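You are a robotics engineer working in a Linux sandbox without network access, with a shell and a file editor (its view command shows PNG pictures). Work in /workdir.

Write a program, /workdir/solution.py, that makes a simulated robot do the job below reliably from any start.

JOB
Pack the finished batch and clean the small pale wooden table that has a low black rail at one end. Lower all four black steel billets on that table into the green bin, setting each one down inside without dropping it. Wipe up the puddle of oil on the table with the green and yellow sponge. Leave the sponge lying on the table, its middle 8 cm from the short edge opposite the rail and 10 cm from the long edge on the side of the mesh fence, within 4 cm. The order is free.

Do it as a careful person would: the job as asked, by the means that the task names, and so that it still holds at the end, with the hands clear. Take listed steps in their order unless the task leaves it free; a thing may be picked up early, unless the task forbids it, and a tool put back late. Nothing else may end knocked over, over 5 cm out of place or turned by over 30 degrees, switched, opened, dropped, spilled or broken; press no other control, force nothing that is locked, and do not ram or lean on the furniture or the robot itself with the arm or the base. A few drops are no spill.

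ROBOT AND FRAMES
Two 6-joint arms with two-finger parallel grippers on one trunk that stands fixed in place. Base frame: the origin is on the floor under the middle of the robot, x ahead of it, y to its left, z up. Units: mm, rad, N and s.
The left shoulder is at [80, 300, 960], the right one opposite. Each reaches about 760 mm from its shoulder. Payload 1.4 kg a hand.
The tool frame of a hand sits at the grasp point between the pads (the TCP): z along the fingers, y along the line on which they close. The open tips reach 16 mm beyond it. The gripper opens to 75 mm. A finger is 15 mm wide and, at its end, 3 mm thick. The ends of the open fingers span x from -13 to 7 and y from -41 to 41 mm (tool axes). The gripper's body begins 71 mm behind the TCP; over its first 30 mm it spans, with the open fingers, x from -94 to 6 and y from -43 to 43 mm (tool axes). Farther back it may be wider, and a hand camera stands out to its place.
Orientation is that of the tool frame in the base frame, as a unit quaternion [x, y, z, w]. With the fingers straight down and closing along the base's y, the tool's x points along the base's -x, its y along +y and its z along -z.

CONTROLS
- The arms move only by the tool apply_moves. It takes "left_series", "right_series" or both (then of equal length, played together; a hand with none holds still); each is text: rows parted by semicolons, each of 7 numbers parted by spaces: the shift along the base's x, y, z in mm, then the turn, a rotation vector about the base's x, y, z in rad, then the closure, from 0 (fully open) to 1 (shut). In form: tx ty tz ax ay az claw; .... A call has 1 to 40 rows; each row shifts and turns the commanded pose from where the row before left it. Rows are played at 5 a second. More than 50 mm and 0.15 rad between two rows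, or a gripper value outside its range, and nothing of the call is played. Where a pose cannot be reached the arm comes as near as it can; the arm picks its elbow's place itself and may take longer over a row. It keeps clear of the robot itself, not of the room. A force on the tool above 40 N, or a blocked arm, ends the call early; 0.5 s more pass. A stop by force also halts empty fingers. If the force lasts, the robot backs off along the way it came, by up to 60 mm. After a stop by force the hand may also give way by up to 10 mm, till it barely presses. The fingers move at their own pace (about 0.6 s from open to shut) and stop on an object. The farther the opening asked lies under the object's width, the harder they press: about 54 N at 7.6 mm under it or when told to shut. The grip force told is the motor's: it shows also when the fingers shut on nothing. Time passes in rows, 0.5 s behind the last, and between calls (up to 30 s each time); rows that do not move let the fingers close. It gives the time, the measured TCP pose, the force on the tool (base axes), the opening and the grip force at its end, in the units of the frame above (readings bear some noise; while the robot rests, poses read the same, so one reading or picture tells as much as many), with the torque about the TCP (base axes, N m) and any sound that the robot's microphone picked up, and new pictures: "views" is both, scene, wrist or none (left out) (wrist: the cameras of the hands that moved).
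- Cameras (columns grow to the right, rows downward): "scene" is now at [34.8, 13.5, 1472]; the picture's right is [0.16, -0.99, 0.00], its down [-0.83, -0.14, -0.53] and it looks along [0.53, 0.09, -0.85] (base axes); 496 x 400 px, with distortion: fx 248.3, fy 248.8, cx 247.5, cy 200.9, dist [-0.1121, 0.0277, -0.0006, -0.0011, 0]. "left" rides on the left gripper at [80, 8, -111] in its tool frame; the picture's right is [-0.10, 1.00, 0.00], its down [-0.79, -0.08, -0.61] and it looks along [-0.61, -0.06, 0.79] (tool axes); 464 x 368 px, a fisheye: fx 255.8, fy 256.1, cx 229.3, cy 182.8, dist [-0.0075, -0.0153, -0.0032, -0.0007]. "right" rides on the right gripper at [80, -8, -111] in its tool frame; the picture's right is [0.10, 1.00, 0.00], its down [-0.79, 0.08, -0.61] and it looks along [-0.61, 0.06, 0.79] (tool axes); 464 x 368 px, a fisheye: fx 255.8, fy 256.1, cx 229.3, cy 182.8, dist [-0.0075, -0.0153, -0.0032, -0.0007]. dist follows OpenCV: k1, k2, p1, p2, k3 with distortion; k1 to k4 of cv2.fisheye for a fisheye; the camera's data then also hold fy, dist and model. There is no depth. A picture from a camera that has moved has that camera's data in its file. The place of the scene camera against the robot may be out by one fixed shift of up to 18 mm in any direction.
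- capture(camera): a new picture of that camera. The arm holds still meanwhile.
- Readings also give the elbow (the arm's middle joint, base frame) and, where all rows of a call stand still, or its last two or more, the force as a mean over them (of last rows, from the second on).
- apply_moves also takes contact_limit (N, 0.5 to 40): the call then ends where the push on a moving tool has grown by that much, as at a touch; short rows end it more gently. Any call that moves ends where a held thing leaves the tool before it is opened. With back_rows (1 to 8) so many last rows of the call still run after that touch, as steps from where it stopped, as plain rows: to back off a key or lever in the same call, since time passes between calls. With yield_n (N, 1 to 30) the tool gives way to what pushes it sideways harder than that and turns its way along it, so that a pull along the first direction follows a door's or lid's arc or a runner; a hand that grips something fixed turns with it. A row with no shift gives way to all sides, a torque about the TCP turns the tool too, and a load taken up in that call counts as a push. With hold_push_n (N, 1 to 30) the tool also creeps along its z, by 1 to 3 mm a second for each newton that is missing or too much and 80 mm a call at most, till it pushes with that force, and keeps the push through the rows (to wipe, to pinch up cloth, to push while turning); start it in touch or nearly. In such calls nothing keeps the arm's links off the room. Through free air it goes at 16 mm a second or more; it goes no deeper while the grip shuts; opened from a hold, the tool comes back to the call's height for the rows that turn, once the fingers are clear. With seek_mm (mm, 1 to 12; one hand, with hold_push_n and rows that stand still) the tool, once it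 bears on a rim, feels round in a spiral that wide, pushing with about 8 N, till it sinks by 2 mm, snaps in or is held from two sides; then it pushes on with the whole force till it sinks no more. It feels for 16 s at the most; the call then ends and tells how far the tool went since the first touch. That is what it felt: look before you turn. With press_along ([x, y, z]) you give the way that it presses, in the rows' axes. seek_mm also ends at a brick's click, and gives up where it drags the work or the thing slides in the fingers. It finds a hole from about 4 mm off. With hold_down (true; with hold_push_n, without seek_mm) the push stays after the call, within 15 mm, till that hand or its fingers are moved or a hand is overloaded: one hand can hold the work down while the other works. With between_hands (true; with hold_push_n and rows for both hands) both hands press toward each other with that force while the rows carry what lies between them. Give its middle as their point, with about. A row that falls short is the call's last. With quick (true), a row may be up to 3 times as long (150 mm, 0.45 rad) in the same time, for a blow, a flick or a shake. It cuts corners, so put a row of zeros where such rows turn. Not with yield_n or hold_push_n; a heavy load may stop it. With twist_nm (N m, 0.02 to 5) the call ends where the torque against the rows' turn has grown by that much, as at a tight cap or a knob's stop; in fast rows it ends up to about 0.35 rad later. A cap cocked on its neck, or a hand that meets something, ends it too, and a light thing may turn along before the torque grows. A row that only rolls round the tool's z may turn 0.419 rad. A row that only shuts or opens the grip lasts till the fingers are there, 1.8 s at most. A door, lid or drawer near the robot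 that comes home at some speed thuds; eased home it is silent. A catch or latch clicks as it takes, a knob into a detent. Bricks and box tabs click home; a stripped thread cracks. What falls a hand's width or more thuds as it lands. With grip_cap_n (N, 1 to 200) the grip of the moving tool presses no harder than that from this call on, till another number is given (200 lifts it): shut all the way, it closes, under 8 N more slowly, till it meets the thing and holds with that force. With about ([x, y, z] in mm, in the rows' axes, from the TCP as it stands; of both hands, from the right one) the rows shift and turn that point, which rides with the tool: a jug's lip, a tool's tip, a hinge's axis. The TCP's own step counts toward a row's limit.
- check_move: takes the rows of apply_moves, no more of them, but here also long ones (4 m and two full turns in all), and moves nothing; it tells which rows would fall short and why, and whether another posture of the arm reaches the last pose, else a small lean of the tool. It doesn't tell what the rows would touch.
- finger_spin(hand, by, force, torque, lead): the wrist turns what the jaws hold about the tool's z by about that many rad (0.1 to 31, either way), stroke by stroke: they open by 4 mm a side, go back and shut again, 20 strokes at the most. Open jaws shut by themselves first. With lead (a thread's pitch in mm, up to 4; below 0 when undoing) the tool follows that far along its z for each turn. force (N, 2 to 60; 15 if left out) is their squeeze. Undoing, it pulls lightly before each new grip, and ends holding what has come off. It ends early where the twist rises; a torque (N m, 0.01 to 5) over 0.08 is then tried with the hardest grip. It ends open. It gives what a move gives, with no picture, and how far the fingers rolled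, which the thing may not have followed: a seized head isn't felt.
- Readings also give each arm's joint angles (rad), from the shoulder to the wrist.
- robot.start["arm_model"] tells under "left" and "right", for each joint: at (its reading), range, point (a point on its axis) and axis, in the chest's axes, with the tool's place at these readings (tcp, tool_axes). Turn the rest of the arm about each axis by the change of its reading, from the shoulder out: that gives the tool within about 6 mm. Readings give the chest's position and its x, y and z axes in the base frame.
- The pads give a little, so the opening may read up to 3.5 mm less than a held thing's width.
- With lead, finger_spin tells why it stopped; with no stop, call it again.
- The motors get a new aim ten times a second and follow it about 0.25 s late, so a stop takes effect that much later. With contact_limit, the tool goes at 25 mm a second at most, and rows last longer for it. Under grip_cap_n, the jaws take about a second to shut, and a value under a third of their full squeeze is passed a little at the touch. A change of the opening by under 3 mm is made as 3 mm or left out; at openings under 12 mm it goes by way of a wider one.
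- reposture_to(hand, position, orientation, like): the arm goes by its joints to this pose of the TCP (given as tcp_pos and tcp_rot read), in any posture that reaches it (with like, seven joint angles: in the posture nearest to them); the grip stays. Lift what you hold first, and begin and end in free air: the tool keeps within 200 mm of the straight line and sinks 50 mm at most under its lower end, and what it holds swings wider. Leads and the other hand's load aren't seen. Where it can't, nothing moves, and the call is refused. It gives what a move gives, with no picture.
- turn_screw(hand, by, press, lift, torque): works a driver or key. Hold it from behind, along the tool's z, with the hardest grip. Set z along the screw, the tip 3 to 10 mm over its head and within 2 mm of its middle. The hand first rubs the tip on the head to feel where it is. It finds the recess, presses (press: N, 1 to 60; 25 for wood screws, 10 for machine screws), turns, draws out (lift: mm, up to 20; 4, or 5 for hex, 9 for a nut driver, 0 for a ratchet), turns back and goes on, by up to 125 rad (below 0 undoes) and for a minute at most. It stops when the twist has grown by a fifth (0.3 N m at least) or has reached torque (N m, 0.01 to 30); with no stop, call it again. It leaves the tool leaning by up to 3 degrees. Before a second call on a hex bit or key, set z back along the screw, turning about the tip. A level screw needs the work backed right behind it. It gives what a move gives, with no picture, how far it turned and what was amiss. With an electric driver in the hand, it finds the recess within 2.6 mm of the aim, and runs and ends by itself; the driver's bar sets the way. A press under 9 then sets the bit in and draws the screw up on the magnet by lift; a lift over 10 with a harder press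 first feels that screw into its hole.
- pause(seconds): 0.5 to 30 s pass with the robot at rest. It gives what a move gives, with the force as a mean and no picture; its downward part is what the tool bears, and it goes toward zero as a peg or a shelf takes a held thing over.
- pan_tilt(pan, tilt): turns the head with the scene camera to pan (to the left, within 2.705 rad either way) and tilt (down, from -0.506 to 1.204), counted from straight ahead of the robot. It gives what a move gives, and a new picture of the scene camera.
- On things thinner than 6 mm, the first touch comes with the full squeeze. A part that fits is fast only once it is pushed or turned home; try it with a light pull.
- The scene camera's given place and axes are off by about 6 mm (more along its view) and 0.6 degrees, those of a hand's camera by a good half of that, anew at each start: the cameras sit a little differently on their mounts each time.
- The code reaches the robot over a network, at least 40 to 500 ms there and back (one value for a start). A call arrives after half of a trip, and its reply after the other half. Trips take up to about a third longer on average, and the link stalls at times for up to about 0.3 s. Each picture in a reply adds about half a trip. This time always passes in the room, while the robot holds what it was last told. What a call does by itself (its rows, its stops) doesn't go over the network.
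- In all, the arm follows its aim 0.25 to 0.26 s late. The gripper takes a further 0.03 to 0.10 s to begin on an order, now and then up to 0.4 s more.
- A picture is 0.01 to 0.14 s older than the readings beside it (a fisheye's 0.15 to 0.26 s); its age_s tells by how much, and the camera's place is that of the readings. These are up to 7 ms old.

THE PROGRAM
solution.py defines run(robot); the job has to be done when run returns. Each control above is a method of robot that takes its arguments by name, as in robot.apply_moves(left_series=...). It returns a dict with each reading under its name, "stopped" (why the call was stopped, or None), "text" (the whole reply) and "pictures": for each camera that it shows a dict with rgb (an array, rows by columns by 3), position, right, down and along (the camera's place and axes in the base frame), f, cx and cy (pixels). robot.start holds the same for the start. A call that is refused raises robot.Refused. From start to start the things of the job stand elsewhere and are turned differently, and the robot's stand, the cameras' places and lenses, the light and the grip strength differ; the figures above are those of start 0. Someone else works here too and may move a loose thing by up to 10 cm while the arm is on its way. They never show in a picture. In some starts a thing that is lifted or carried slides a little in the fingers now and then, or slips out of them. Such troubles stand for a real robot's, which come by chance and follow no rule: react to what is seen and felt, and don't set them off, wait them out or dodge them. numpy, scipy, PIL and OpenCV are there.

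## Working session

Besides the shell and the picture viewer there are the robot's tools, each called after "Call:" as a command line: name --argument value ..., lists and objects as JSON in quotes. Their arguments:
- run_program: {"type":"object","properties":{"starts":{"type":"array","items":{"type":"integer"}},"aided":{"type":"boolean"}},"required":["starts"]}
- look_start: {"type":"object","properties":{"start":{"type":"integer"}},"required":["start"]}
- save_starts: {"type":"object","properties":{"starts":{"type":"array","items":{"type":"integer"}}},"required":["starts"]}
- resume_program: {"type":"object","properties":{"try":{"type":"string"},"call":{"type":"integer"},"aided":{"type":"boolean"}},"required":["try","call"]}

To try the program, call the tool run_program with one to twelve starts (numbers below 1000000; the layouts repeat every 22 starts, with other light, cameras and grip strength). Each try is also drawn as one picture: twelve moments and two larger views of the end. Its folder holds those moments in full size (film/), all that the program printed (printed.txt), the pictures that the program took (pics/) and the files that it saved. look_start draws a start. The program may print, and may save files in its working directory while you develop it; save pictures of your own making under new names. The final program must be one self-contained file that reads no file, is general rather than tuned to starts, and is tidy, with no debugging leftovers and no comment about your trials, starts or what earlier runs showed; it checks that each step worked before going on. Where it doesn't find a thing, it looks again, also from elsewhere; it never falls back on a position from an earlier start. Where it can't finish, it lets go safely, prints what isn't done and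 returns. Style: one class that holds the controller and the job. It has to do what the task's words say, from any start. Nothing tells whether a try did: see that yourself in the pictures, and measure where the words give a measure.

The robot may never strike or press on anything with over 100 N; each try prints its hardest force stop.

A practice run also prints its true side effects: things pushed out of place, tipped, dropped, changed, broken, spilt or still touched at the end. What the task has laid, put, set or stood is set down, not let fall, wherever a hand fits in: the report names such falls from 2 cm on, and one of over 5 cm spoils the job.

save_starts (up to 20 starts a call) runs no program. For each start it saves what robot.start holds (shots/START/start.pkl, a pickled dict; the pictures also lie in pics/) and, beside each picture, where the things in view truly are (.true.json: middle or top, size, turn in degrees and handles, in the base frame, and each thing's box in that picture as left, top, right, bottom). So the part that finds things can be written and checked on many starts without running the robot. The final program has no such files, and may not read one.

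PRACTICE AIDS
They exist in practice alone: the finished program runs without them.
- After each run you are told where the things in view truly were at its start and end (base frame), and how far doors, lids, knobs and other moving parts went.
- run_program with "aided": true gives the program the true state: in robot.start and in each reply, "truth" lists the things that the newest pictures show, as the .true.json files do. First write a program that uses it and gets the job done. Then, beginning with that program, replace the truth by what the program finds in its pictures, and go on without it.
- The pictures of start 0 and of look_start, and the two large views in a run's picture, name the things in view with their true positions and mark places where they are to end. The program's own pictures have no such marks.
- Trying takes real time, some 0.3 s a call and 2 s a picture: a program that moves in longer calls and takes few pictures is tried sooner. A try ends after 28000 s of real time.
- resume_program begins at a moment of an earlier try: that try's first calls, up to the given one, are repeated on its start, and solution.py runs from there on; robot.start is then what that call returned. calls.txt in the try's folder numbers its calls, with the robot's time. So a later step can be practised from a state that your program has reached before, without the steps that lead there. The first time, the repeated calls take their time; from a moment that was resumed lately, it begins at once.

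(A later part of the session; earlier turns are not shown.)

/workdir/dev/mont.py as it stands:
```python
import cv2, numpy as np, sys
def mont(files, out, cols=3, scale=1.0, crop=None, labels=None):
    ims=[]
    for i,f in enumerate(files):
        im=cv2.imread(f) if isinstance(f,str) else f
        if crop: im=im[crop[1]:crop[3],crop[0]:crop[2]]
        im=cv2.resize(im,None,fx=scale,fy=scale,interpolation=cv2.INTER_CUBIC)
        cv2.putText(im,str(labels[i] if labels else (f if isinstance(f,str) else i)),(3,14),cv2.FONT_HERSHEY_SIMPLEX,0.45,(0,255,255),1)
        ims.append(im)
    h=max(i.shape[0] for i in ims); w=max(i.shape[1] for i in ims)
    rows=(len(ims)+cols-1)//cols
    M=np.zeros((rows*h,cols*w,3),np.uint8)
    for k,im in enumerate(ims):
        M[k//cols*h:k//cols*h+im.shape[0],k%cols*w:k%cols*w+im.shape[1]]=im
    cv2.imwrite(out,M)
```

View /workdir/dev/m0.png

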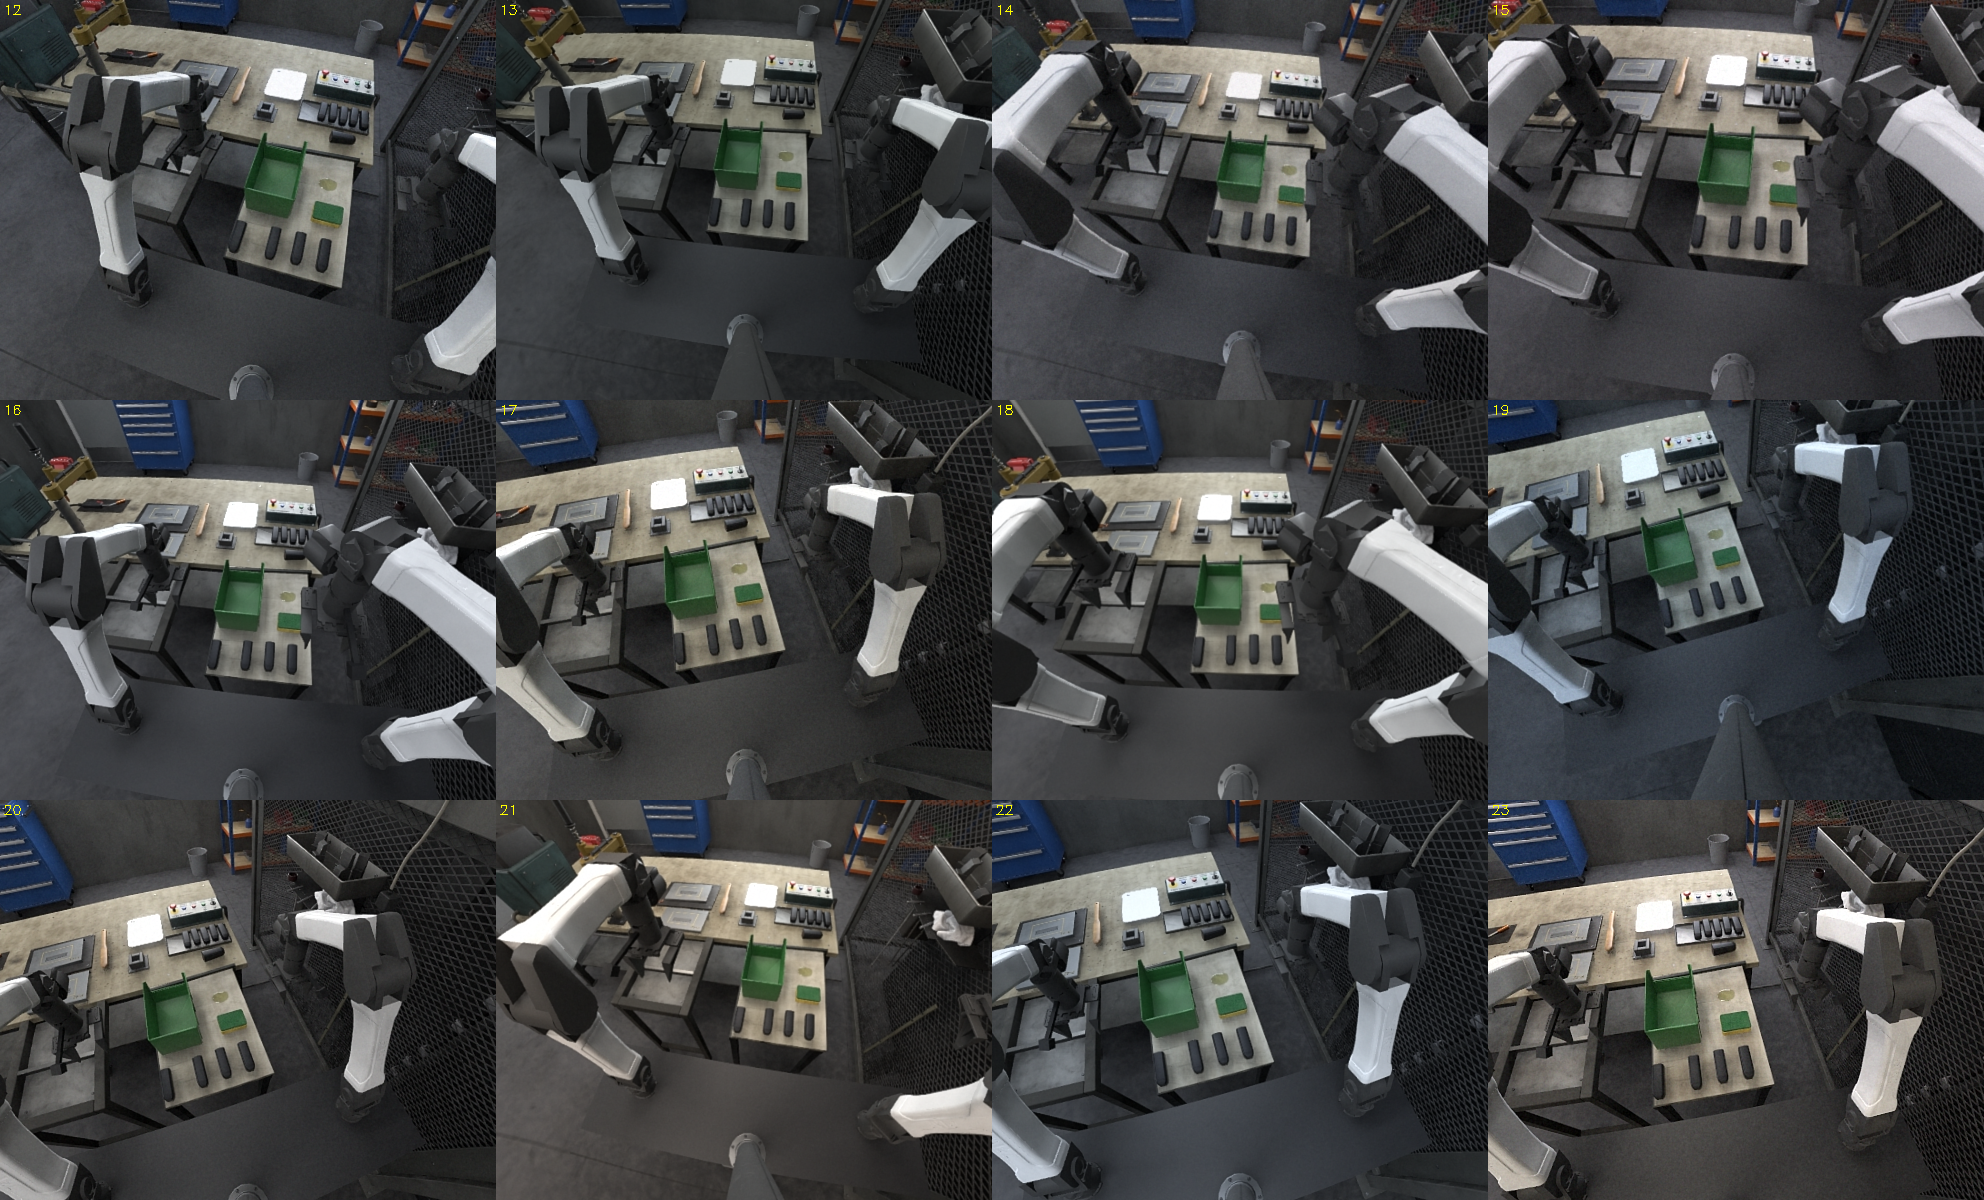

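View /workdir/dev/m1.png

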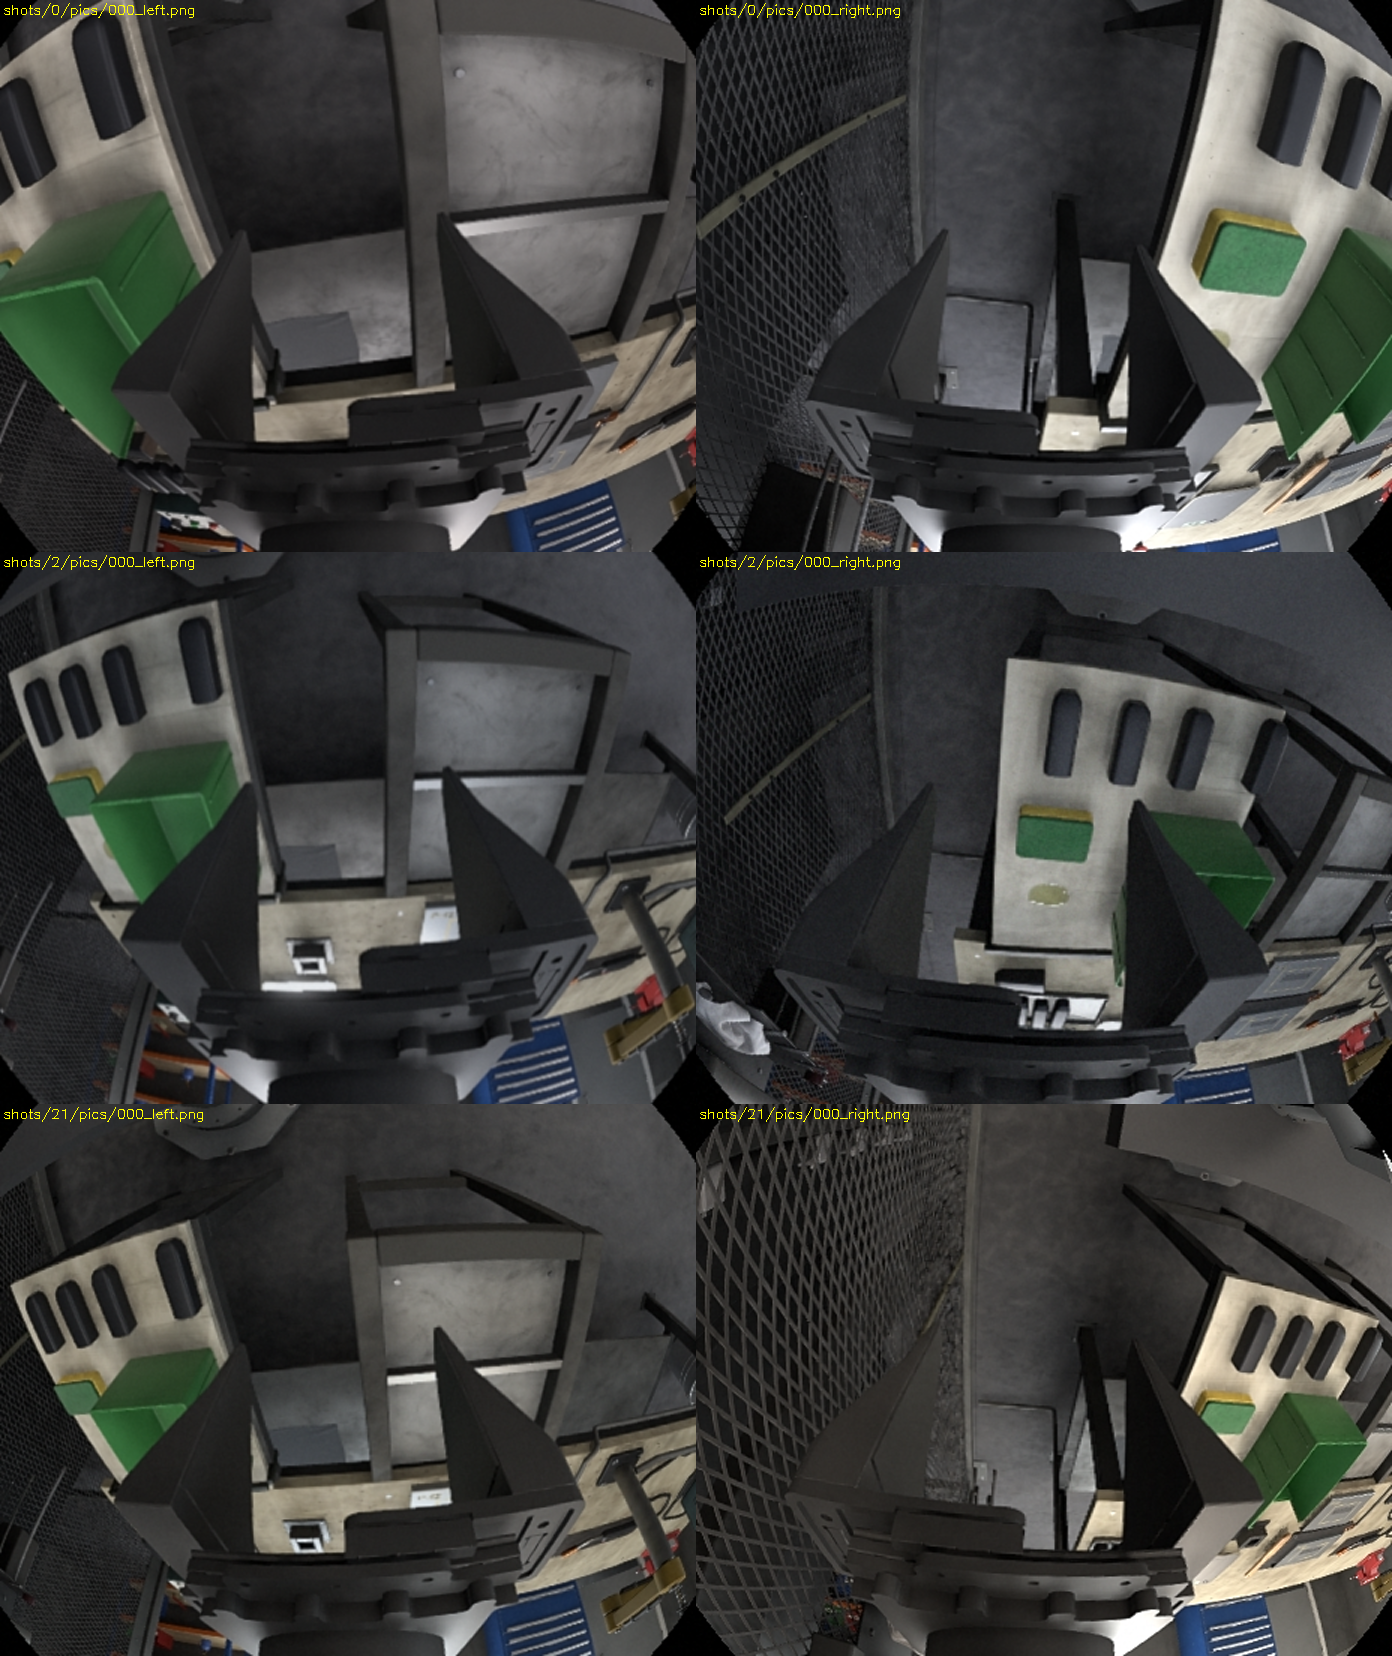

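```bash
cd /workdir; cat > dev/cam.py <<'E'
import numpy as np, cv2, json, pickle
from scipy.spatial.transform import Rotation as Rot
from scipy.optimize import least_squares
class Cam:
    def __init__(s,d):
        s.p=np.array(d['position'],float); R=np.array([d['right'],d['down'],d['along']],float).T
        u,_,vt=np.linalg.svd(R); s.R=u@vt
        s.fx=d['f']; s.fy=d['fy']; s.cx=d['cx']; s.cy=d['cy']; s.d=np.array(d['dist']); s.fish=d['model']=='fisheye'
    def moved(s,x):
        import copy; c=copy.copy(s); c.p=s.p+x[:3]; c.R=Rot.from_rotvec(x[3:]).as_matrix()@s.R; return c
    def proj(s,P):
        q=(np.asarray(P,float)-s.p)@s.R
        if s.fish:
            r=np.hypot(q[...,0],q[...,1])+1e-9; t=np.arctan2(r,q[...,2]); k=s.d
            td=t*(1+k[0]*t**2+k[1]*t**4+k[2]*t**6+k[3]*t**8)
            x=q[...,0]/r*td; y=q[...,1]/r*td
        else:
            a=q[...,0]/q[...,2]; b=q[...,1]/q[...,2]; r2=a*a+b*b; k=s.d
            f=1+k[0]*r2+k[1]*r2**2+k[4]*r2**3
            x=a*f+2*k[2]*a*b+k[3]*(r2+2*a*a); y=b*f+k[2]*(r2+2*b*b)+2*k[3]*a*b
        return np.stack([s.fx*x+s.cx,s.fy*y+s.cy],-1)
    def ray(s,uv):
        uv=np.asarray(uv,float).reshape(-1,2)
        if s.fish:
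            x=(uv[:,0]-s.cx)/s.fx; y=(uv[:,1]-s.cy)/s.fy; td=np.hypot(x,y)+1e-12; t=td.copy(); k=s.d
            for _ in range(20): t=td/(1+k[0]*t**2+k[1]*t**4+k[2]*t**6+k[3]*t**8)
            v=np.c_[x/td*np.sin(t),y/td*np.sin(t),np.cos(t)]
        else:
            K=np.array([[s.fx,0,s.cx],[0,s.fy,s.cy],[0,0,1]])
            n=cv2.undistortPoints(uv[:,None],K,s.d)[:,0]; v=np.c_[n,np.ones(len(n))]; v/=np.linalg.norm(v,axis=1)[:,None]
        return v@s.R.T
    def hit(s,uv,z):
        v=s.ray(uv); return s.p+v*((z-s.p[2])/v[:,2])[:,None]
def corners(o):
    if 'size' not in o or len(o['size'])!=3: return None
    a=np.radians(o['yaw']); R=np.array([[np.cos(a),-np.sin(a),0],[np.sin(a),np.cos(a),0],[0,0,1]])
    g=np.array([[i,j,k] for i in(-.5,.5) for j in(-.5,.5) for k in(-.5,.5)])*o['size']
    return g@R.T+o['centre']
def ortho(cam,img,x0,x1,y0,y1,z,res=1.0):
    X,Y=np.meshgrid(np.arange(x1,x0,-res),np.arange(y1,y0,-res),indexing='ij')
    uv=cam.proj(np.stack([X,Y,np.full_like(X,z)],-1)).astype(np.float32)
    return cv2.remap(img,uv[...,0],uv[...,1],cv2.INTER_CUBIC)
E
cat > dev/t1.py <<'E'
import sys; sys.path.insert(0,'dev')
from cam import *
np.set_printoptions(precision=1,suppress=True,linewidth=150)
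for c in ('scene','left','right'):
  for i in list(range(8))+[21,22,23]:
    cam=Cam(json.load(open(f'shots/{i}/pics/000_{c}.json')))
    T=[o for o in json.load(open(f'shots/{i}/pics/000_{c}.true.json'))['things'] if o['name'] in('ground steel billet','pass bin')]
    def res(x):
        cm=cam.moved(np.r_[x[:3],np.radians(x[3:])]); r=[]
        for o in T:
            uv=cm.proj(corners(o)); r+=list(np.r_[uv.min(0),uv.max(0)]-o['box'])
        return np.array(r)
    s=least_squares(res,np.zeros(6),loss='soft_l1')
    print(c,i,s.x,'rms0 %.1f rms %.1f'%(res(np.zeros(6)).std(),s.fun.std()),len(T))
E
python3 dev/t1.py
```

```text
scene 0 [31.6 -5.1 34.7 -0.2  2.1 -0.1] rms0 3.4 rms 0.6 5
scene 1 [31.4 -8.8 14.6  0.1  2.9  0.2] rms0 0.8 rms 0.6 5
scene 2 [  4.9 -14.4  11.7   0.6   1.1   1. ] rms0 1.2 rms 0.6 5
scene 3 [10.5 -6.9 -2.9  0.4  1.5  0.3] rms0 1.8 rms 0.5 5
scene 4 [22.5 -8.1 16.3  0.7  2.5 -0.3] rms0 1.3 rms 0.5 5
scene 5 [20.8 17.8 12.1 -0.7  2.4 -0.2] rms0 3.2 rms 0.5 5
scene 6 [33.7 18.7 35.4 -1.1  2.7 -0.3] rms0 1.1 rms 0.9 5
scene 7 [26.2 12.6 18.1 -1.1  1.8  0.1] rms0 1.2 rms 0.7 5
scene 21 [-1.   3.5  6.6  0.6  1.  -0. ] rms0 3.0 rms 0.8 5
scene 22 [21.1 47.  24.6 -3.4  2.2 -0.7] rms0 1.1 rms 1.0 5
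scene 23 [  6.  -19.7   1.5  -0.    0.6   1.2] rms0 2.3 rms 0.7 5
left 0 [-32.4 -13.1 -93.8  -8.5 -10.7  -1.5] rms0 12.8 rms 12.2 5
left 1 [-47.2 -15.2 -82.7  -7.5 -13.1  -0.1] rms0 10.9 rms 10.2 5
left 2 [-83.6   4.8 -75.8  -4.5 -14.2   4. ] rms0 5.7 rms 3.4 5
left 3 [-31.2 -13.4 -62.7  -7.9  -5.3   0.1] rms0 10.1 rms 9.7 5
left 4 [ -45.1  -15.3 -118.9  -12.1  -17.1    2.2] rms0 12.8 rms 12.4 5
left 5 [-42.2 -32.  -96.  -10.3 -13.1   5.3] rms0 18.6 rms 12.8 5
left 6 [-33.9 -16.4 -93.8  -9.4 -10.1   0. ] rms0 11.4 rms 11.7 5
left 7 [-76.4   2.  -75.2  -5.5 -12.6   4.5] rms0 7.7 rms 5.0 5
left 21 [-34.    0.4 -11.6  -0.1  -2.7   0. ] rms0 5.7 rms 4.3 5
left 22 [-31.6 -15.9 -86.9  -7.7  -9.6  -1. ] rms0 11.7 rms 11.4 5
left 23 [-42.6 -16.6 -91.7  -8.1 -13.6   0.3] rms0 12.1 rms 11.4 5
right 0 [ -9.6  18.  -93.5  10.1  -1.5   0.4] rms0 11.0 rms 5.5 5
right 1 [-20.1  14.1 -76.    8.6  -3.8   2.2] rms0 13.5 rms 5.3 5
right 2 [ 8.2  3.6  2.9 -4.   3.9 -0.2] rms0 2.0 rms 0.8 5
right 3 [-30.2  24.4 -94.8  11.5  -7.4  -1.8] rms0 10.2 rms 6.5 5
right 4 [-22.1  21.9 -87.1   9.8  -4.9   0.9] rms0 12.6 rms 5.4 5
right 5 [-14.1  17.8 -90.5   9.9  -1.8  -0.8] rms0 10.4 rms 5.5 5
right 6 [  -7.9   19.2 -103.2   11.6   -3.5    0.8] rms0 10.5 rms 6.7 5
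right 7 [-3.8  5.3 -2.8 -0.6  0.3 -0.7] rms0 1.5 rms 0.9 5
right 21 [16.2  2.3 23.6 -0.2  3.4  0. ] rms0 2.5 rms 0.5 5
right 22 [ -1.1  26.8 -96.2   8.9  -3.8   2.4] rms0 10.9 rms 7.0 5
right 23 [-15.5  17.1 -83.3   9.   -3.4   2.2] rms0 13.0 rms 6.2 5
```

```bash
cd /workdir; cat > dev/t2.py <<'E'
import sys; sys.path.insert(0,'dev')
from cam import *
from mont import mont
ims=[]
for i,c in ((0,'left'),(0,'right'),(2,'right'),(7,'right')):
    cam=Cam(json.load(open(f'shots/{i}/pics/000_{c}.json')))
    im=cv2.imread(f'shots/{i}/pics/000_{c}.png'); S=2
    im=cv2.resize(im,None,fx=S,fy=S,interpolation=cv2.INTER_CUBIC)
    for o in json.load(open(f'shots/{i}/pics/000_{c}.true.json'))['things']:
        if o['name']=='billet table': o=dict(o,centre=np.array(o['top'])-[0,0,0],size=o['size']+[0])
        if o['name'] not in('ground steel billet','pass bin','billet table'): continue
        C=corners(o)
        for a in range(8):
            for b in range(a):
                if bin(a^b).count('1')==1:
                    uv=(cam.proj(np.linspace(C[a],C[b],12))+.5)*S-.5
                    cv2.polylines(im,[np.int32(uv*8)],False,(0,0,255),1,cv2.LINE_AA,3)
    ims.append(im)
mont(ims,'dev/m0.png',cols=2)
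ims=[]
for i in (0,3,5,10):
    cam=Cam(json.load(open(f'shots/{i}/pics/000_scene.json')))
    im=cv2.imread(f'shots/{i}/pics/000_scene.png')
    o=ortho(cam,im,200,750,-250,250,720)
    cv2.rectangle(o,(250-153,750-661),(250+177,750-248),(0,0,255),1)
    cv2.drawMarker(o,(250+100,750-320),(0,255,0))
    ims.append(o)
mont(ims,'dev/m1.png',cols=4)
E
python3 dev/t2.py
```

```text
(no output)
```

View /workdir/dev/m0.png

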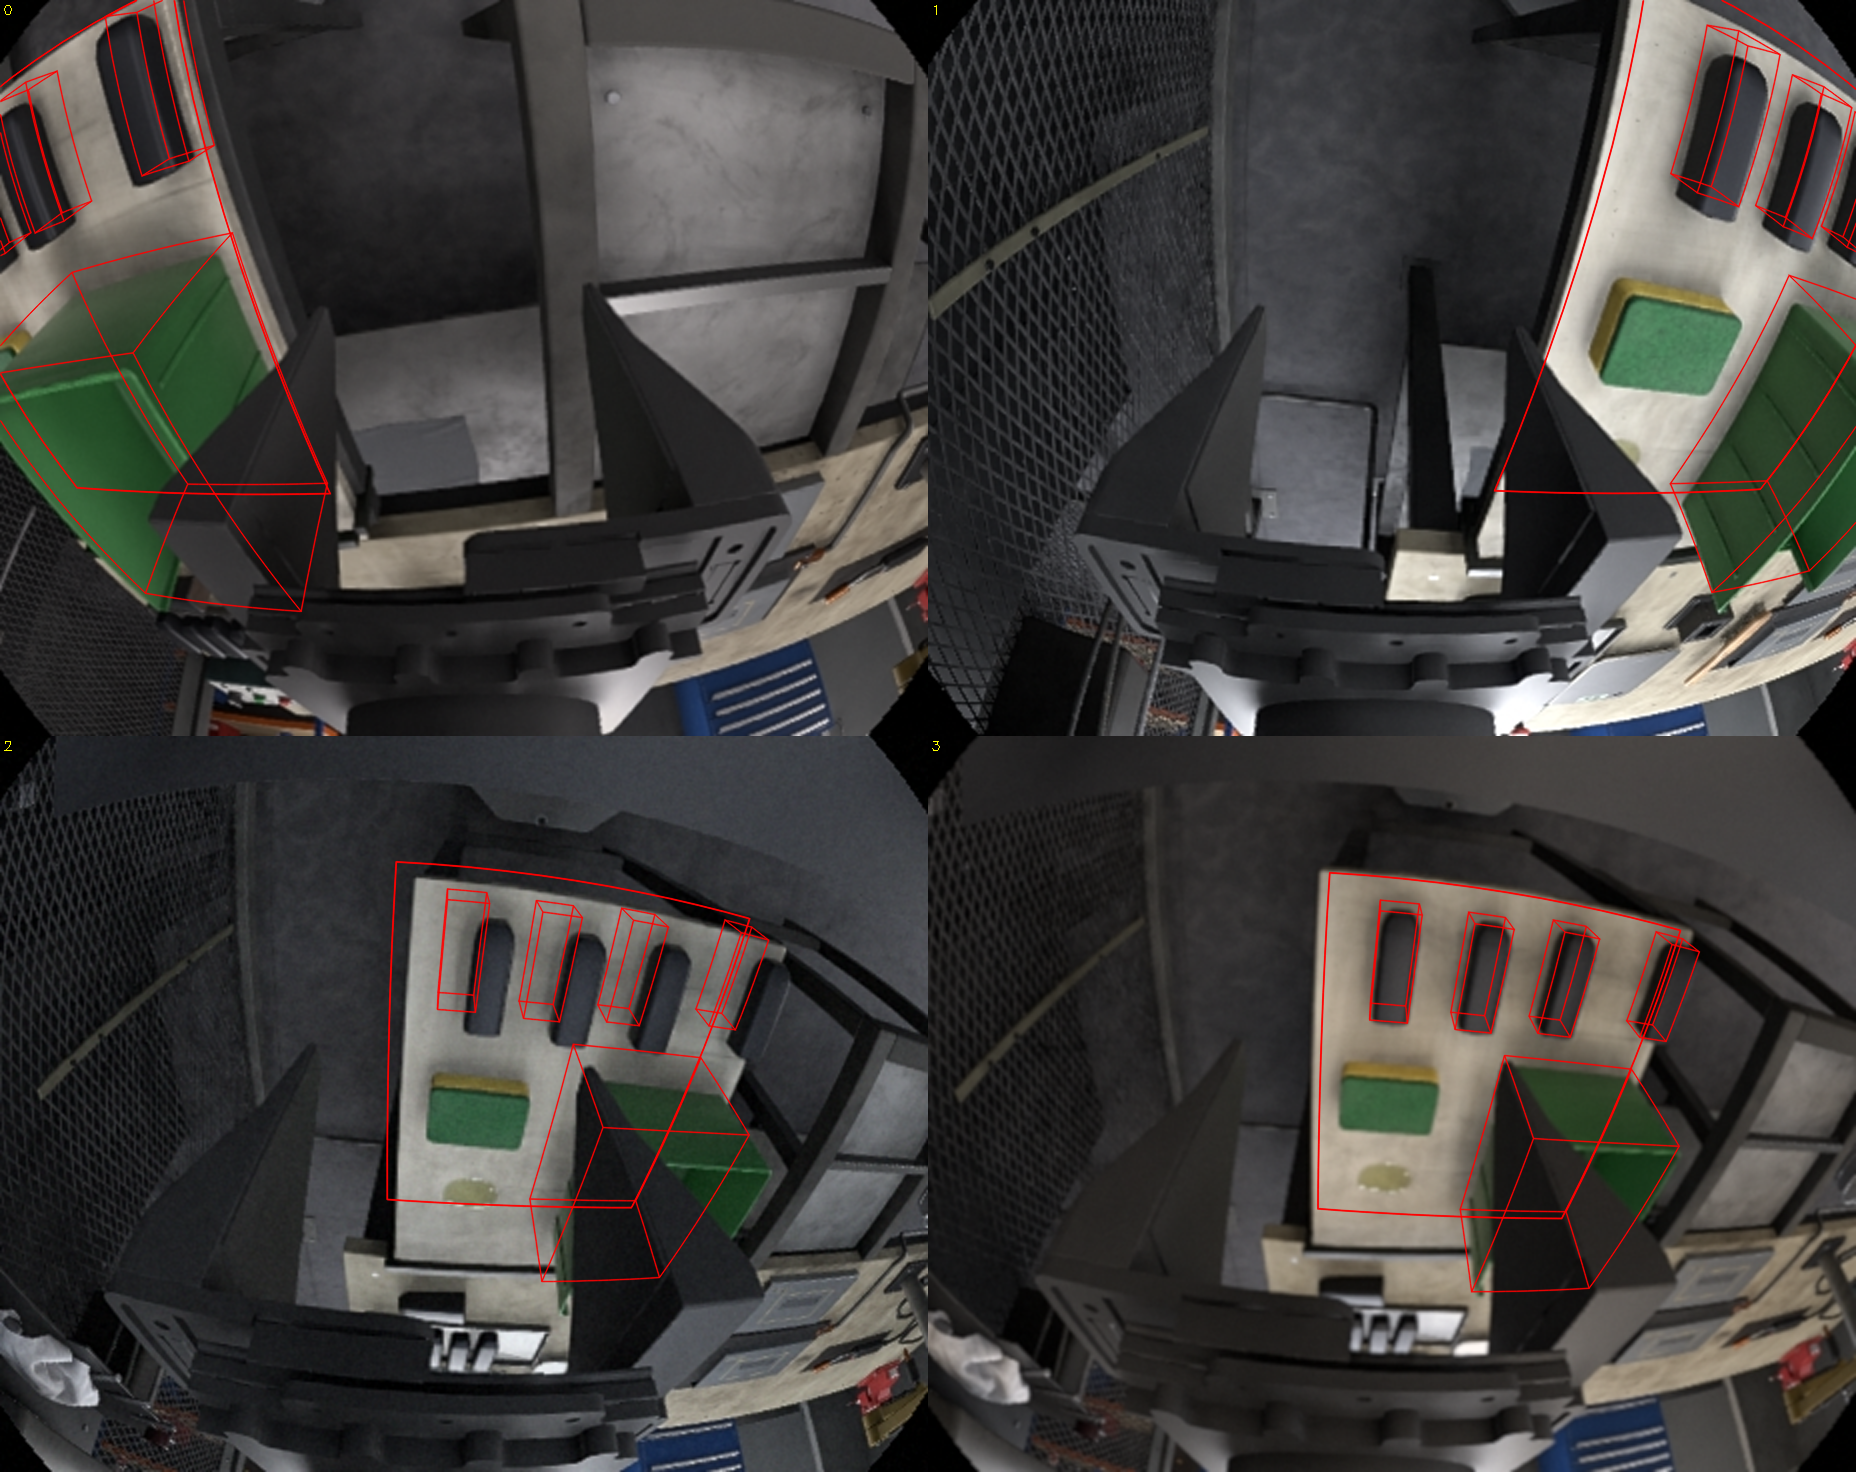

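View /workdir/dev/m1.png

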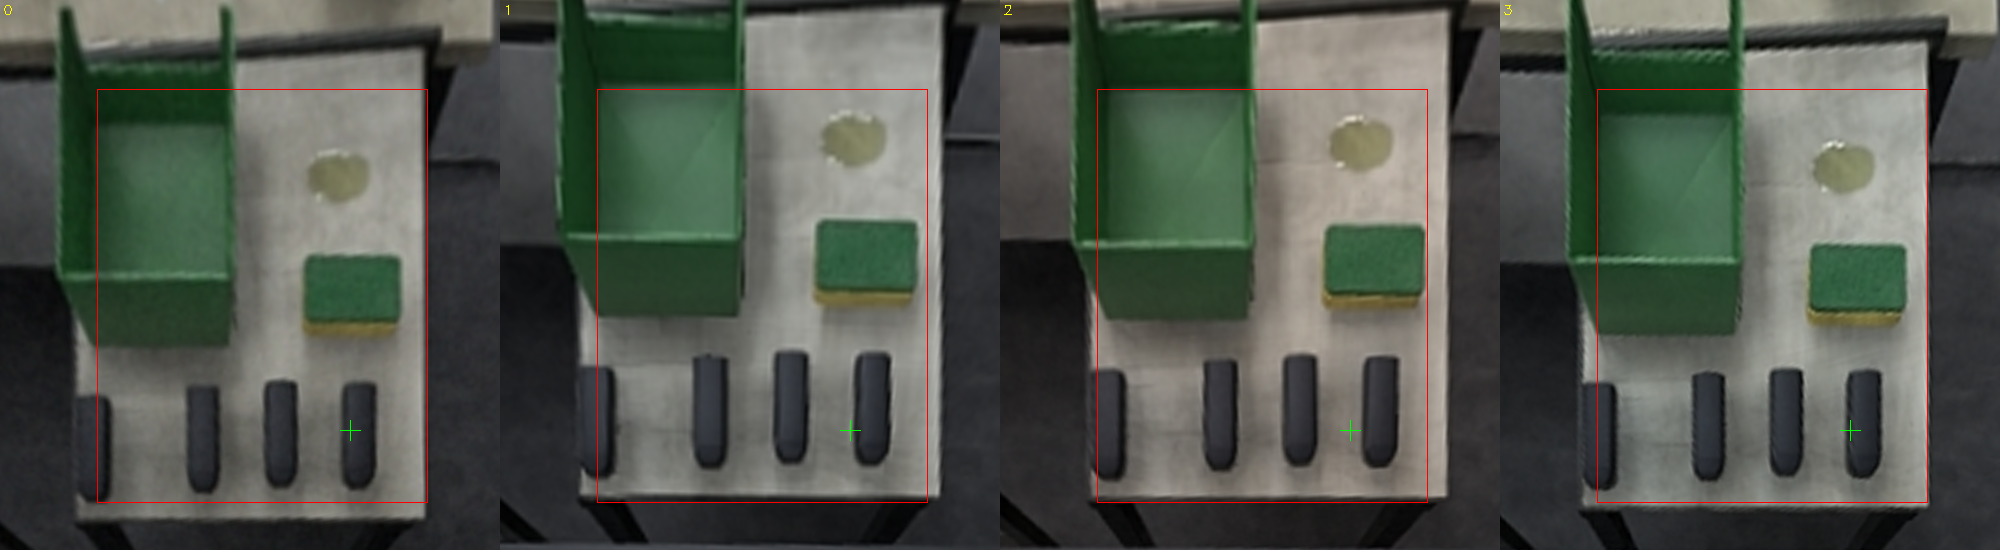

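```bash
cd /workdir; cat > dev/explore_base.py <<'E'
import numpy as np, pickle, time
from scipy.spatial.transform import Rotation as Rot
np.set_printoptions(precision=1,suppress=True,linewidth=160)
DOWN=np.diag([-1.,1,-1])
def ori(yaw=0,pitch=0,side=0):
    return Rot.from_euler('z',yaw,degrees=True).as_matrix()@Rot.from_euler('x',side,degrees=True).as_matrix()@Rot.from_euler('y',-pitch,degrees=True).as_matrix()@DOWN
class X:
    def __init__(s,robot):
        s.r=robot; s.last=robot.start; s.log=[('start',robot.start)]; s.claw={'left':0,'right':0}
    def pose(s,h): return np.array(s.last[h+'_tcp_pos']),Rot.from_quat(s.last[h+'_tcp_rot']).as_matrix()
    def call(s,name,tag='',**k):
        r=getattr(s.r,name)(**k)
        if 'left_tcp_pos' in r: s.last=r
        s.log.append((tag or name,r)); return r
    def show(s,h,tag=''):
        r=s.last; p,R=s.pose(h)
        print(tag,'t',r['time'],h,p,'rv',np.degrees(Rot.from_matrix(R@DOWN.T).as_rotvec()),'F',r[h+'_contact_force'],'T',r[h+'_ft_torque'],'op',r[h+'_opening'],r[h+'_grasp_force'],'q',r[h+'_joint angles'],r['stopped'])
    def rows(s,h,d,w,step=30,claw=None,tail=0):
        if claw is not None: s.claw[h]=claw
        n=int(max(1,np.ceil(np.linalg.norm(d)/step),np.ceil(np.linalg.norm(w)/0.12)))
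        row=' '.join('%.4f'%v for v in np.r_[np.array(d)/n,np.array(w)/n,s.claw[h]])
        return ';'.join([row]*n+['0 0 0 0 0 0 %.3f'%s.claw[h]]*tail)
    def go(s,h,p,R=None,step=30,claw=None,tail=0,tag='',**k):
        p0,R0=s.pose(h); w=np.zeros(3) if R is None else Rot.from_matrix(R@R0.T).as_rotvec()
        r=s.call('apply_moves',tag,**{h+'_series':s.rows(h,np.array(p)-p0,w,step,claw,tail)},**k); s.show(h,tag+' go %s'%np.array(p)); return r
    def rel(s,h,d,w=(0,0,0),step=30,claw=None,tail=0,tag='',**k):
        r=s.call('apply_moves',tag,**{h+'_series':s.rows(h,d,w,step,claw,tail)},**k); s.show(h,tag+' rel %s'%np.array(d)); return r
    def cap(s,c,tag=''): return s.call('capture',tag,camera=c)
    def save(s): pickle.dump(s.log,open('log.pkl','wb'))
E
cat dev/explore_base.py > solution.py; cat >> solution.py <<'E'
def run(robot):
    x=X(robot)
    try:
        r=x.call('pan_tilt',pan=0,tilt=1.0); print(r['text'])
        x.go('left',[330,250,1050],ori())
        # side profile seen from the head
        R=np.array([[-1,0,0],[0,0,-1],[0,-1,0.]])
        x.go('left',[300,0,1130],ori(side=-80),tail=2,tag='side'); r=x.cap('scene','side'); print(r['text'], r.keys())
        x.go('left',[300,0,1130],ori(side=-80)@Rot.from_euler('z',90,degrees=True).as_matrix(),tail=2); x.cap('scene','front')
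        x.go('left',[300,0,1130],ori(side=-80),tail=2,claw=1); x.cap('scene','side shut')
        x.go('left',[330,200,1050],ori(),claw=0)
        for p,o in (([450,80,950],ori()),([520,80,920],ori(0,15)),([560,80,900],ori(0,25)),([480,80,880],ori(-10,5))):
            x.go('left',p,o,tail=2); x.cap('left')
        x.cap('right'); x.cap('scene')
        x.go('left',[330,250,950],ori())
        x.go('right',[400,-200,950],ori())
        x.go('right',[500,-100,900],ori(90,0),tail=2); x.cap('right')
        x.go('right',[500,-100,900],ori(-90,0),tail=2); x.cap('right')
        print(robot.check_move(right_series='100 0 -100 0 0 0 0'))
    finally: x.save()
E
```

```text
(no output)
```

Call:
run_program --starts '[0]' --aided true

```text
start 0: the program ran to its end; ended at 46 s after 26 calls; force stops 0; side effects: sponge was laid on the spill, not wiped over it; picture: runs/003_start0/film.png
truly, at the start (base frame, mm): ground steel billet middle [319.0, -117.0, 736.0], turned 90.0 degrees; pass bin middle [530.0, 80.0, 782.0], turned 90.0 degrees; ground steel billet middle [321.0, -41.0, 736.0], turned 90.0 degrees; ground steel billet middle [316.0, 36.0, 736.0], turned 90.0 degrees; ground steel billet middle [306.0, 143.0, 736.0], turned 90.0 degrees; sponge middle [460.0, -110.0, 736.0]; billet table top [455.0, -12.0, 720.0], turned 90.0 degrees; short T-handle hex key middle [631.0, -458.0, 902.0], turned 125.0 degrees; bent T-handle hex key middle [687.0, -460.0, 872.0], turned 110.0 degrees; crumpled white rag middle [608.0, -525.0, 1040.0], its own corners [[645.0, -573.0, 1012.0], [654.0, -511.0, 1016.0], [584.0, -498.0, 1012.0], [573.0, -541.0, 1018.0]], 43% lying open; spare clamp jaw middle [581.0, -472.0, 1141.0], turned 88.0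 degrees; long T-handle hex key middle [759.0, -453.0, 827.0], turned 102.0 degrees; spare clamp jaw middle [611.0, -515.0, 1156.0], turned 98.0 degrees
truly, at the end (base frame, mm): ground steel billet middle [319.0, -117.0, 736.0], turned 90.0 degrees; pass bin middle [530.0, 80.0, 782.0], turned 90.0 degrees; ground steel billet middle [321.0, -41.0, 736.0], turned 90.0 degrees; ground steel billet middle [316.0, 36.0, 736.0], turned 90.0 degrees; ground steel billet middle [306.0, 143.0, 736.0], turned 90.0 degrees; sponge middle [460.0, -110.0, 736.0]; billet table top [455.0, -12.0, 720.0], turned 90.0 degrees; flared steel billet middle [815.0, -130.0, 738.0], turned -173.0 degrees; short T-handle hex key middle [631.0, -458.0, 902.0], turned 125.0 degrees; bent T-handle hex key middle [687.0, -460.0, 872.0], turned 110.0 degrees; long T-handle hex key middle [759.0, -453.0, 827.0], turned 102.0 degrees; spare clamp jaw middle [581.0, -472.0, 1141.0], turned 88.0 degrees
t [520.6 -92.8 903.6] rv [-2.  -9.3 77.1] F [-9.3, -3.2, -5.4] T [0.44, -0.91, 0.06] op 74.9 0.1 q [0.49, 1.051, 0.0, 0.545, 1.393, 1.574, -0.857] None
{'stopped': None, 'text': 'right hand would fall short: row 1 (row 1: joint 4 at its end (1 is at the shoulder); short by 130.0 mm and 0.0 rad; no clear posture reaches the last pose from here; it does with the tool turned by [-0.122, -0.506, 0.0] rad about the base axes)', 'right hand would fall short': 'row 1 (row 1: joint 4 at its end (1 is at the shoulder); short by 130.0 mm and 0.0 rad; no clear posture reaches the last pose from here; it does with the tool turned by [-0.122, -0.506, 0.0] rad about the base axes)', 'truth': [{'name': 'ground steel billet', 'centre': [319.0, -117.0, 736.0], 'size': [33.0, 99.0, 33.0], 'yaw': 90.0, 'tilt':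 0, 'foot_top_z': [720.0, 753.0]}, {'name': 'pass bin', 'centre': [530.0, 80.0, 782.0], 'size': [150.0, 235.0, 125.0], 'yaw': 90.0, 'tilt': 0, 'foot_top_z': [720.0, 845.0], 'handles': [[644.0, 80.0, 785.0]]}, {'name': 'ground steel billet', 'centre': [321.0, -41.0, 736.0], 'size': [33.0, 99.0, 33.0], 'yaw': 90.0, 'tilt': 0, 'foot_top_z': [720.0, 753.0]}, {'name': 'ground steel billet', 'centre': [316.0, 36.0, 736.0], 'size': [33.0, 99.0, 33.0], 'yaw': 90.0, 'tilt': 0, 'foot_top_z': [720.0, 753.0]}, {'name': 'ground steel billet', 'centre': [306.0, 143.0, 736.0], 'size': [33.0, 99.0, 33.0], 'yaw': 90.0, 'tilt': 0, 'foot_top_z': [720.0, 753.0]}, {'name': 'sponge', 'centre': [460.0, -110.0, 736.0], 'corners': [[430.0, -65.0, 723.0], [430.0, -155.0, 723.0], [490.0, -155.0, 723.0], [490.0, -65.0, 749.0]], 'top_z': 752.0}, {'name': 'billet table', 'top': [455.0, -12.0, 720.0], 'size': [331.0, 413.0], 'yaw': 90.0}, {'name': 'flared steel billet', 'centre': [815.0, -130.0, 738.0], 'size': [40.0, 99.0, 40.0], 'yaw': -173.0, 'tilt': 2, 'foot_top_z': [716.0, 760.0]}, {'name': 'short T-handle hex key', 'centre': [631.0, -458.0, 902.0], 'size': [78.0, 7.0, 233.0], 'yaw': 125.0, 'tilt': 0, 'foot_top_z': [785.0, 1018.0]}, {'name': 'bent T-handle hex key', 'centre': [687.0, -460.0, 872.0], 'size': [84.0, 7.0, 293.0], 'yaw': 110.0, 'tilt': 0, 'foot_top_z': [725.0, 1018.0]}, {'name': 'long T-handle hex key', 'centre': [759.0, -453.0, 827.0], 'size': [72.0, 8.0, 383.0], 'yaw': 102.0, 'tilt': 0, 'foot_top_z': [635.0, 1018.0]}, {'name': 'spare clamp jaw', 'centre': [581.0, -472.0, 1141.0], 'size': [32.0, 30.0, 66.0], 'yaw': 88.0, 'tilt': 0, 'foot_top_z': [1108.0, 1174.0]}], 'pictures': {}}
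```

```bash
cd /workdir; ls runs/003_start0 runs/003_start0/pics; cat runs/003_start0/printed.txt | cut -c1-330 | grep -v "^left_\|^right_\|^chest" | head -50; cat runs/003_start0/calls.txt | cut -c1-150 | head -8
```

```text
runs/003_start0:
calls.txt
film
film.png
log.pkl
pics
printed.txt
solution.py

runs/003_start0/pics:
000_left.json
000_left.png
000_right.json
000_right.png
000_scene.json
000_scene.png
001_scene.json
001_scene.png
005_scene.json
005_scene.png
007_scene.json
007_scene.png
009_scene.json
009_scene.png
013_left.json
013_left.png
015_left.json
015_left.png
018_left.json
018_left.png
020_left.json
020_left.png
021_right.json
021_right.png
022_scene.json
022_scene.png
027_right.json
027_right.png
029_right.json
029_right.png
time: 1.4
head pan, tilt: [0.0, 1.002]
 go [ 330  250 1050] t 4.0 left [ 338.2  257.1 1023.4] rv [ 0.   0.7 -0.1] F [0.3, 0.0, -1.4] T [0.0, -0.01, -0.02] op 74.9 0.0 q [0.133, 0.229, 0.0, 1.4, 1.525, 1.569, 0.131] None
side go [ 300    0 1130] t 7.8 left [ 304.5   -1.4 1133. ] rv [-79.6  -1.    1.2] F [4.0, -1.5, 0.8] T [0.0, -0.03, 0.05] op 74.9 0.0 q [0.449, -0.089, 0.0, 2.03, 0.012, 0.506, 1.232] None
taken dict_keys(['stopped', 'text', 'taken', 'truth', 'pictures'])
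 go [ 300    0 1130] t 12.7 left [ 297.6    0.2 1132.7] rv [-62.  -60.8 -74.1] F [3.0, -0.6, 2.3] T [0.04, 0.07, -0.02] op 74.9 0.0 q [0.543, -0.236, 0.0, 1.986, 0.171, 0.562, -0.293] None
 go [ 300    0 1130] t 17.6 left [ 297.4   -0.3 1133.3] rv [-79.9  -1.   -0.7] F [-0.6, -0.4, 1.5] T [0.01, -0.01, 0.04] op 0.0 41.5 q [0.454, -0.101, 0.0, 2.039, 0.016, 0.489, 1.21] None
 go [ 330  200 1050] t 21.3 left [ 321.1  149.3 1065.9] rv [-20.3  -0.1   0.2] F [-2.6, 0.2, -1.7] T [-0.04, -0.03, 0.0] op 74.9 0.0 q [0.295, 0.188, 0.0, 1.314, 1.527, 1.234, 0.319] None
 go [450  80 950] t 23.6 left [420.3  98.5 978.2] rv [-5.3 -0.5  0.2] F [-5.9, 3.9, -3.1] T [-0.07, -0.05, -0.08] op 74.9 0.1 q [0.433, 0.726, 0.0, 0.841, 1.527, 1.492, 0.438] None
 go [520  80 920] t 26.5 left [521.4  79.8 923.1] rv [ -0.2 -15.5   0.6] F [-7.8, 2.7, -0.5] T [-0.1, -0.07, 0.05] op 74.9 0.0 q [0.445, 1.077, 0.0, 0.405, 1.415, 1.684, 0.442] None
 go [560  80 900] t 29.0 left [557.4  78.7 890.9] rv [  0.6 -23.7  -0.1] F [3.6, -2.4, 1.8] T [-0.05, 0.05, 0.02] op 74.9 0.1 q [0.442, 1.007, 0.0, 0.691, 1.07, 1.752, 0.407] None
 go [480  80 880] t 31.9 left [481.4  83.7 883.5] rv [ -0.1  -5.6 -10.1] F [-3.9, 3.2, -0.6] T [0.05, -0.04, 0.03] op 74.9 0.1 q [0.461, 1.007, 0.0, 0.702, 1.342, 1.606, 0.283] None
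 go [330 250 950] t 36.5 left [331.9 246.8 948.5] rv [ 0.3  0.  -0.2] F [4.6, -0.9, 1.0] T [0.05, -0.01, 0.07] op 74.9 0.0 q [0.171, 0.192, 0.0, 1.74, 1.211, 1.576, 0.168] None
 go [ 400 -200  950] t 38.3 right [ 399.9 -200.8  951. ] rv [ 0.3 -0.8  0.3] F [-7.7, -2.5, -2.1] T [0.0, -0.03, 0.05] op 74.9 0.0 q [0.253, 0.475, 0.0, 1.347, 1.306, 1.569, 0.248] None
 go [ 500 -100  900] t 42.1 right [515.1 -96.5 904.3] rv [-2.1 -7.3 82.5] F [-8.5, -4.5, -3.7] T [0.38, -0.64, -0.01] op 74.9 0.1 q [0.496, 1.03, 0.0, 0.583, 1.408, 1.578, -0.948] None
 go [ 500 -100  900] t 44.2 right [520.6 -92.8 903.6] rv [-2.  -9.3 77.1] F [-9.3, -3.2, -5.4] T [0.44, -0.91, 0.06] op 74.9 0.1 q [0.49, 1.051, 0.0, 0.545, 1.393, 1.574, -0.857] None
{'stopped': None, 'text': 'right hand would fall short: row 1 (row 1: joint 4 at its end (1 is at the shoulder); short by 130.0 mm and 0.0 rad; no clear posture reaches the last pose from here; it does with the tool turned by [-0.122, -0.506, 0.0] rad about the base axes)', 'right hand would fall short': 'row 1 (row 1: joint 4 a
1 1.4 s pan_tilt
2 4.0 s apply_moves
3 7.8 s apply_moves
4 8.3 s capture
5 12.7 s apply_moves
6 13.2 s capture
7 17.6 s apply_moves
8 18.1 s capture
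```

View /workdir/runs/003_start0/film.png

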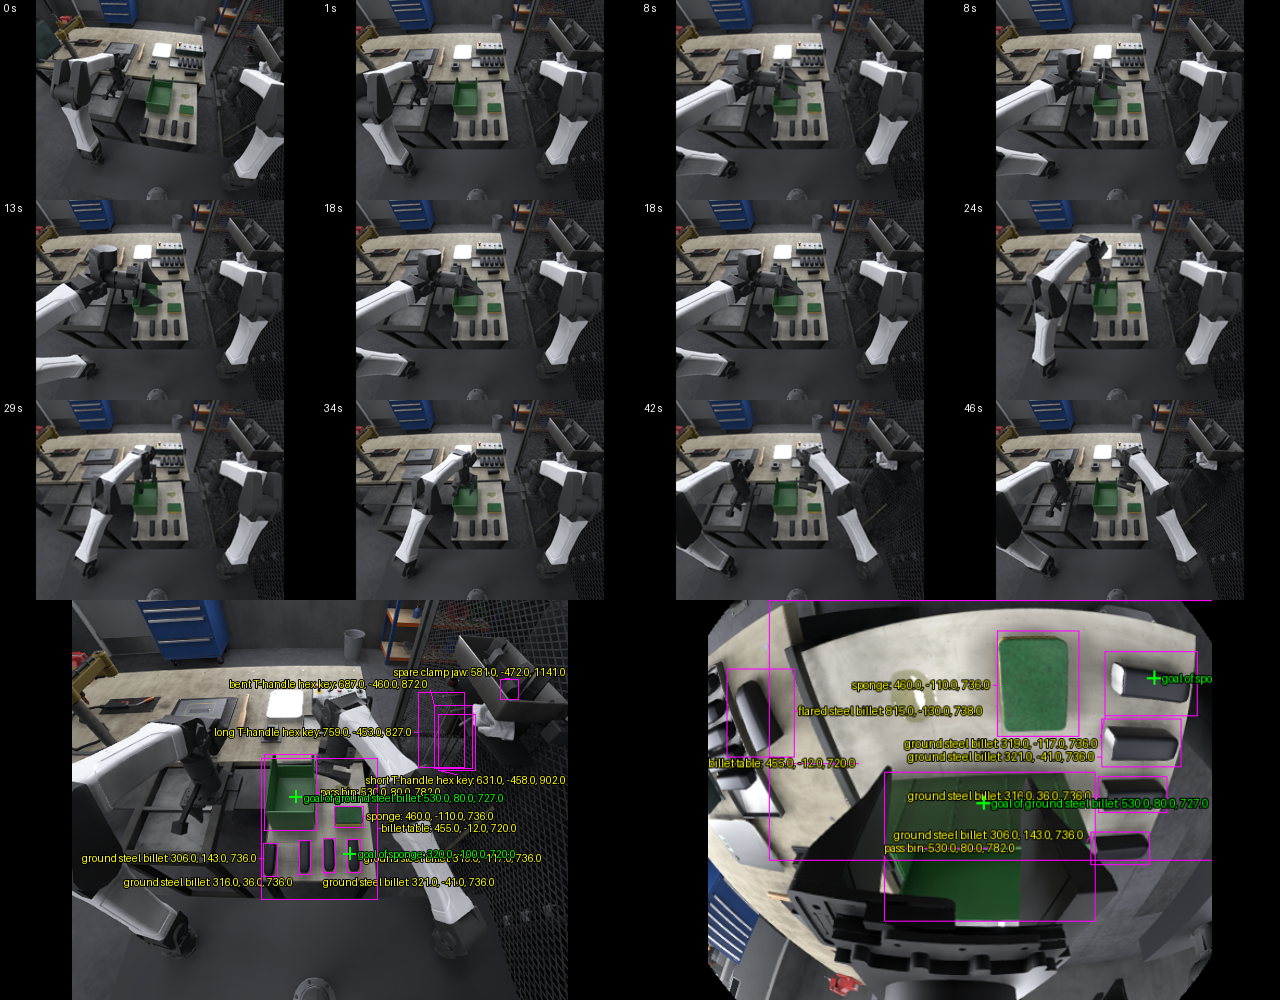

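```bash
cd /workdir; python3 -c "
import sys; sys.path.insert(0,'dev')
from mont import *
P='runs/003_start0/pics/'
g=lambda f:(255*(cv2.imread(P+f)/255.)**0.55).astype('uint8')
mont([g(f) for f in ('005_scene.png','007_scene.png','009_scene.png')],'dev/m0.png',cols=3,scale=4,crop=(130,70,295,230))
mont([P+f for f in ('013_left.png','015_left.png','018_left.png','020_left.png','021_right.png','027_right.png')],'dev/m1.png',cols=3,scale=1.4)
"
```

```text
(no output)
```

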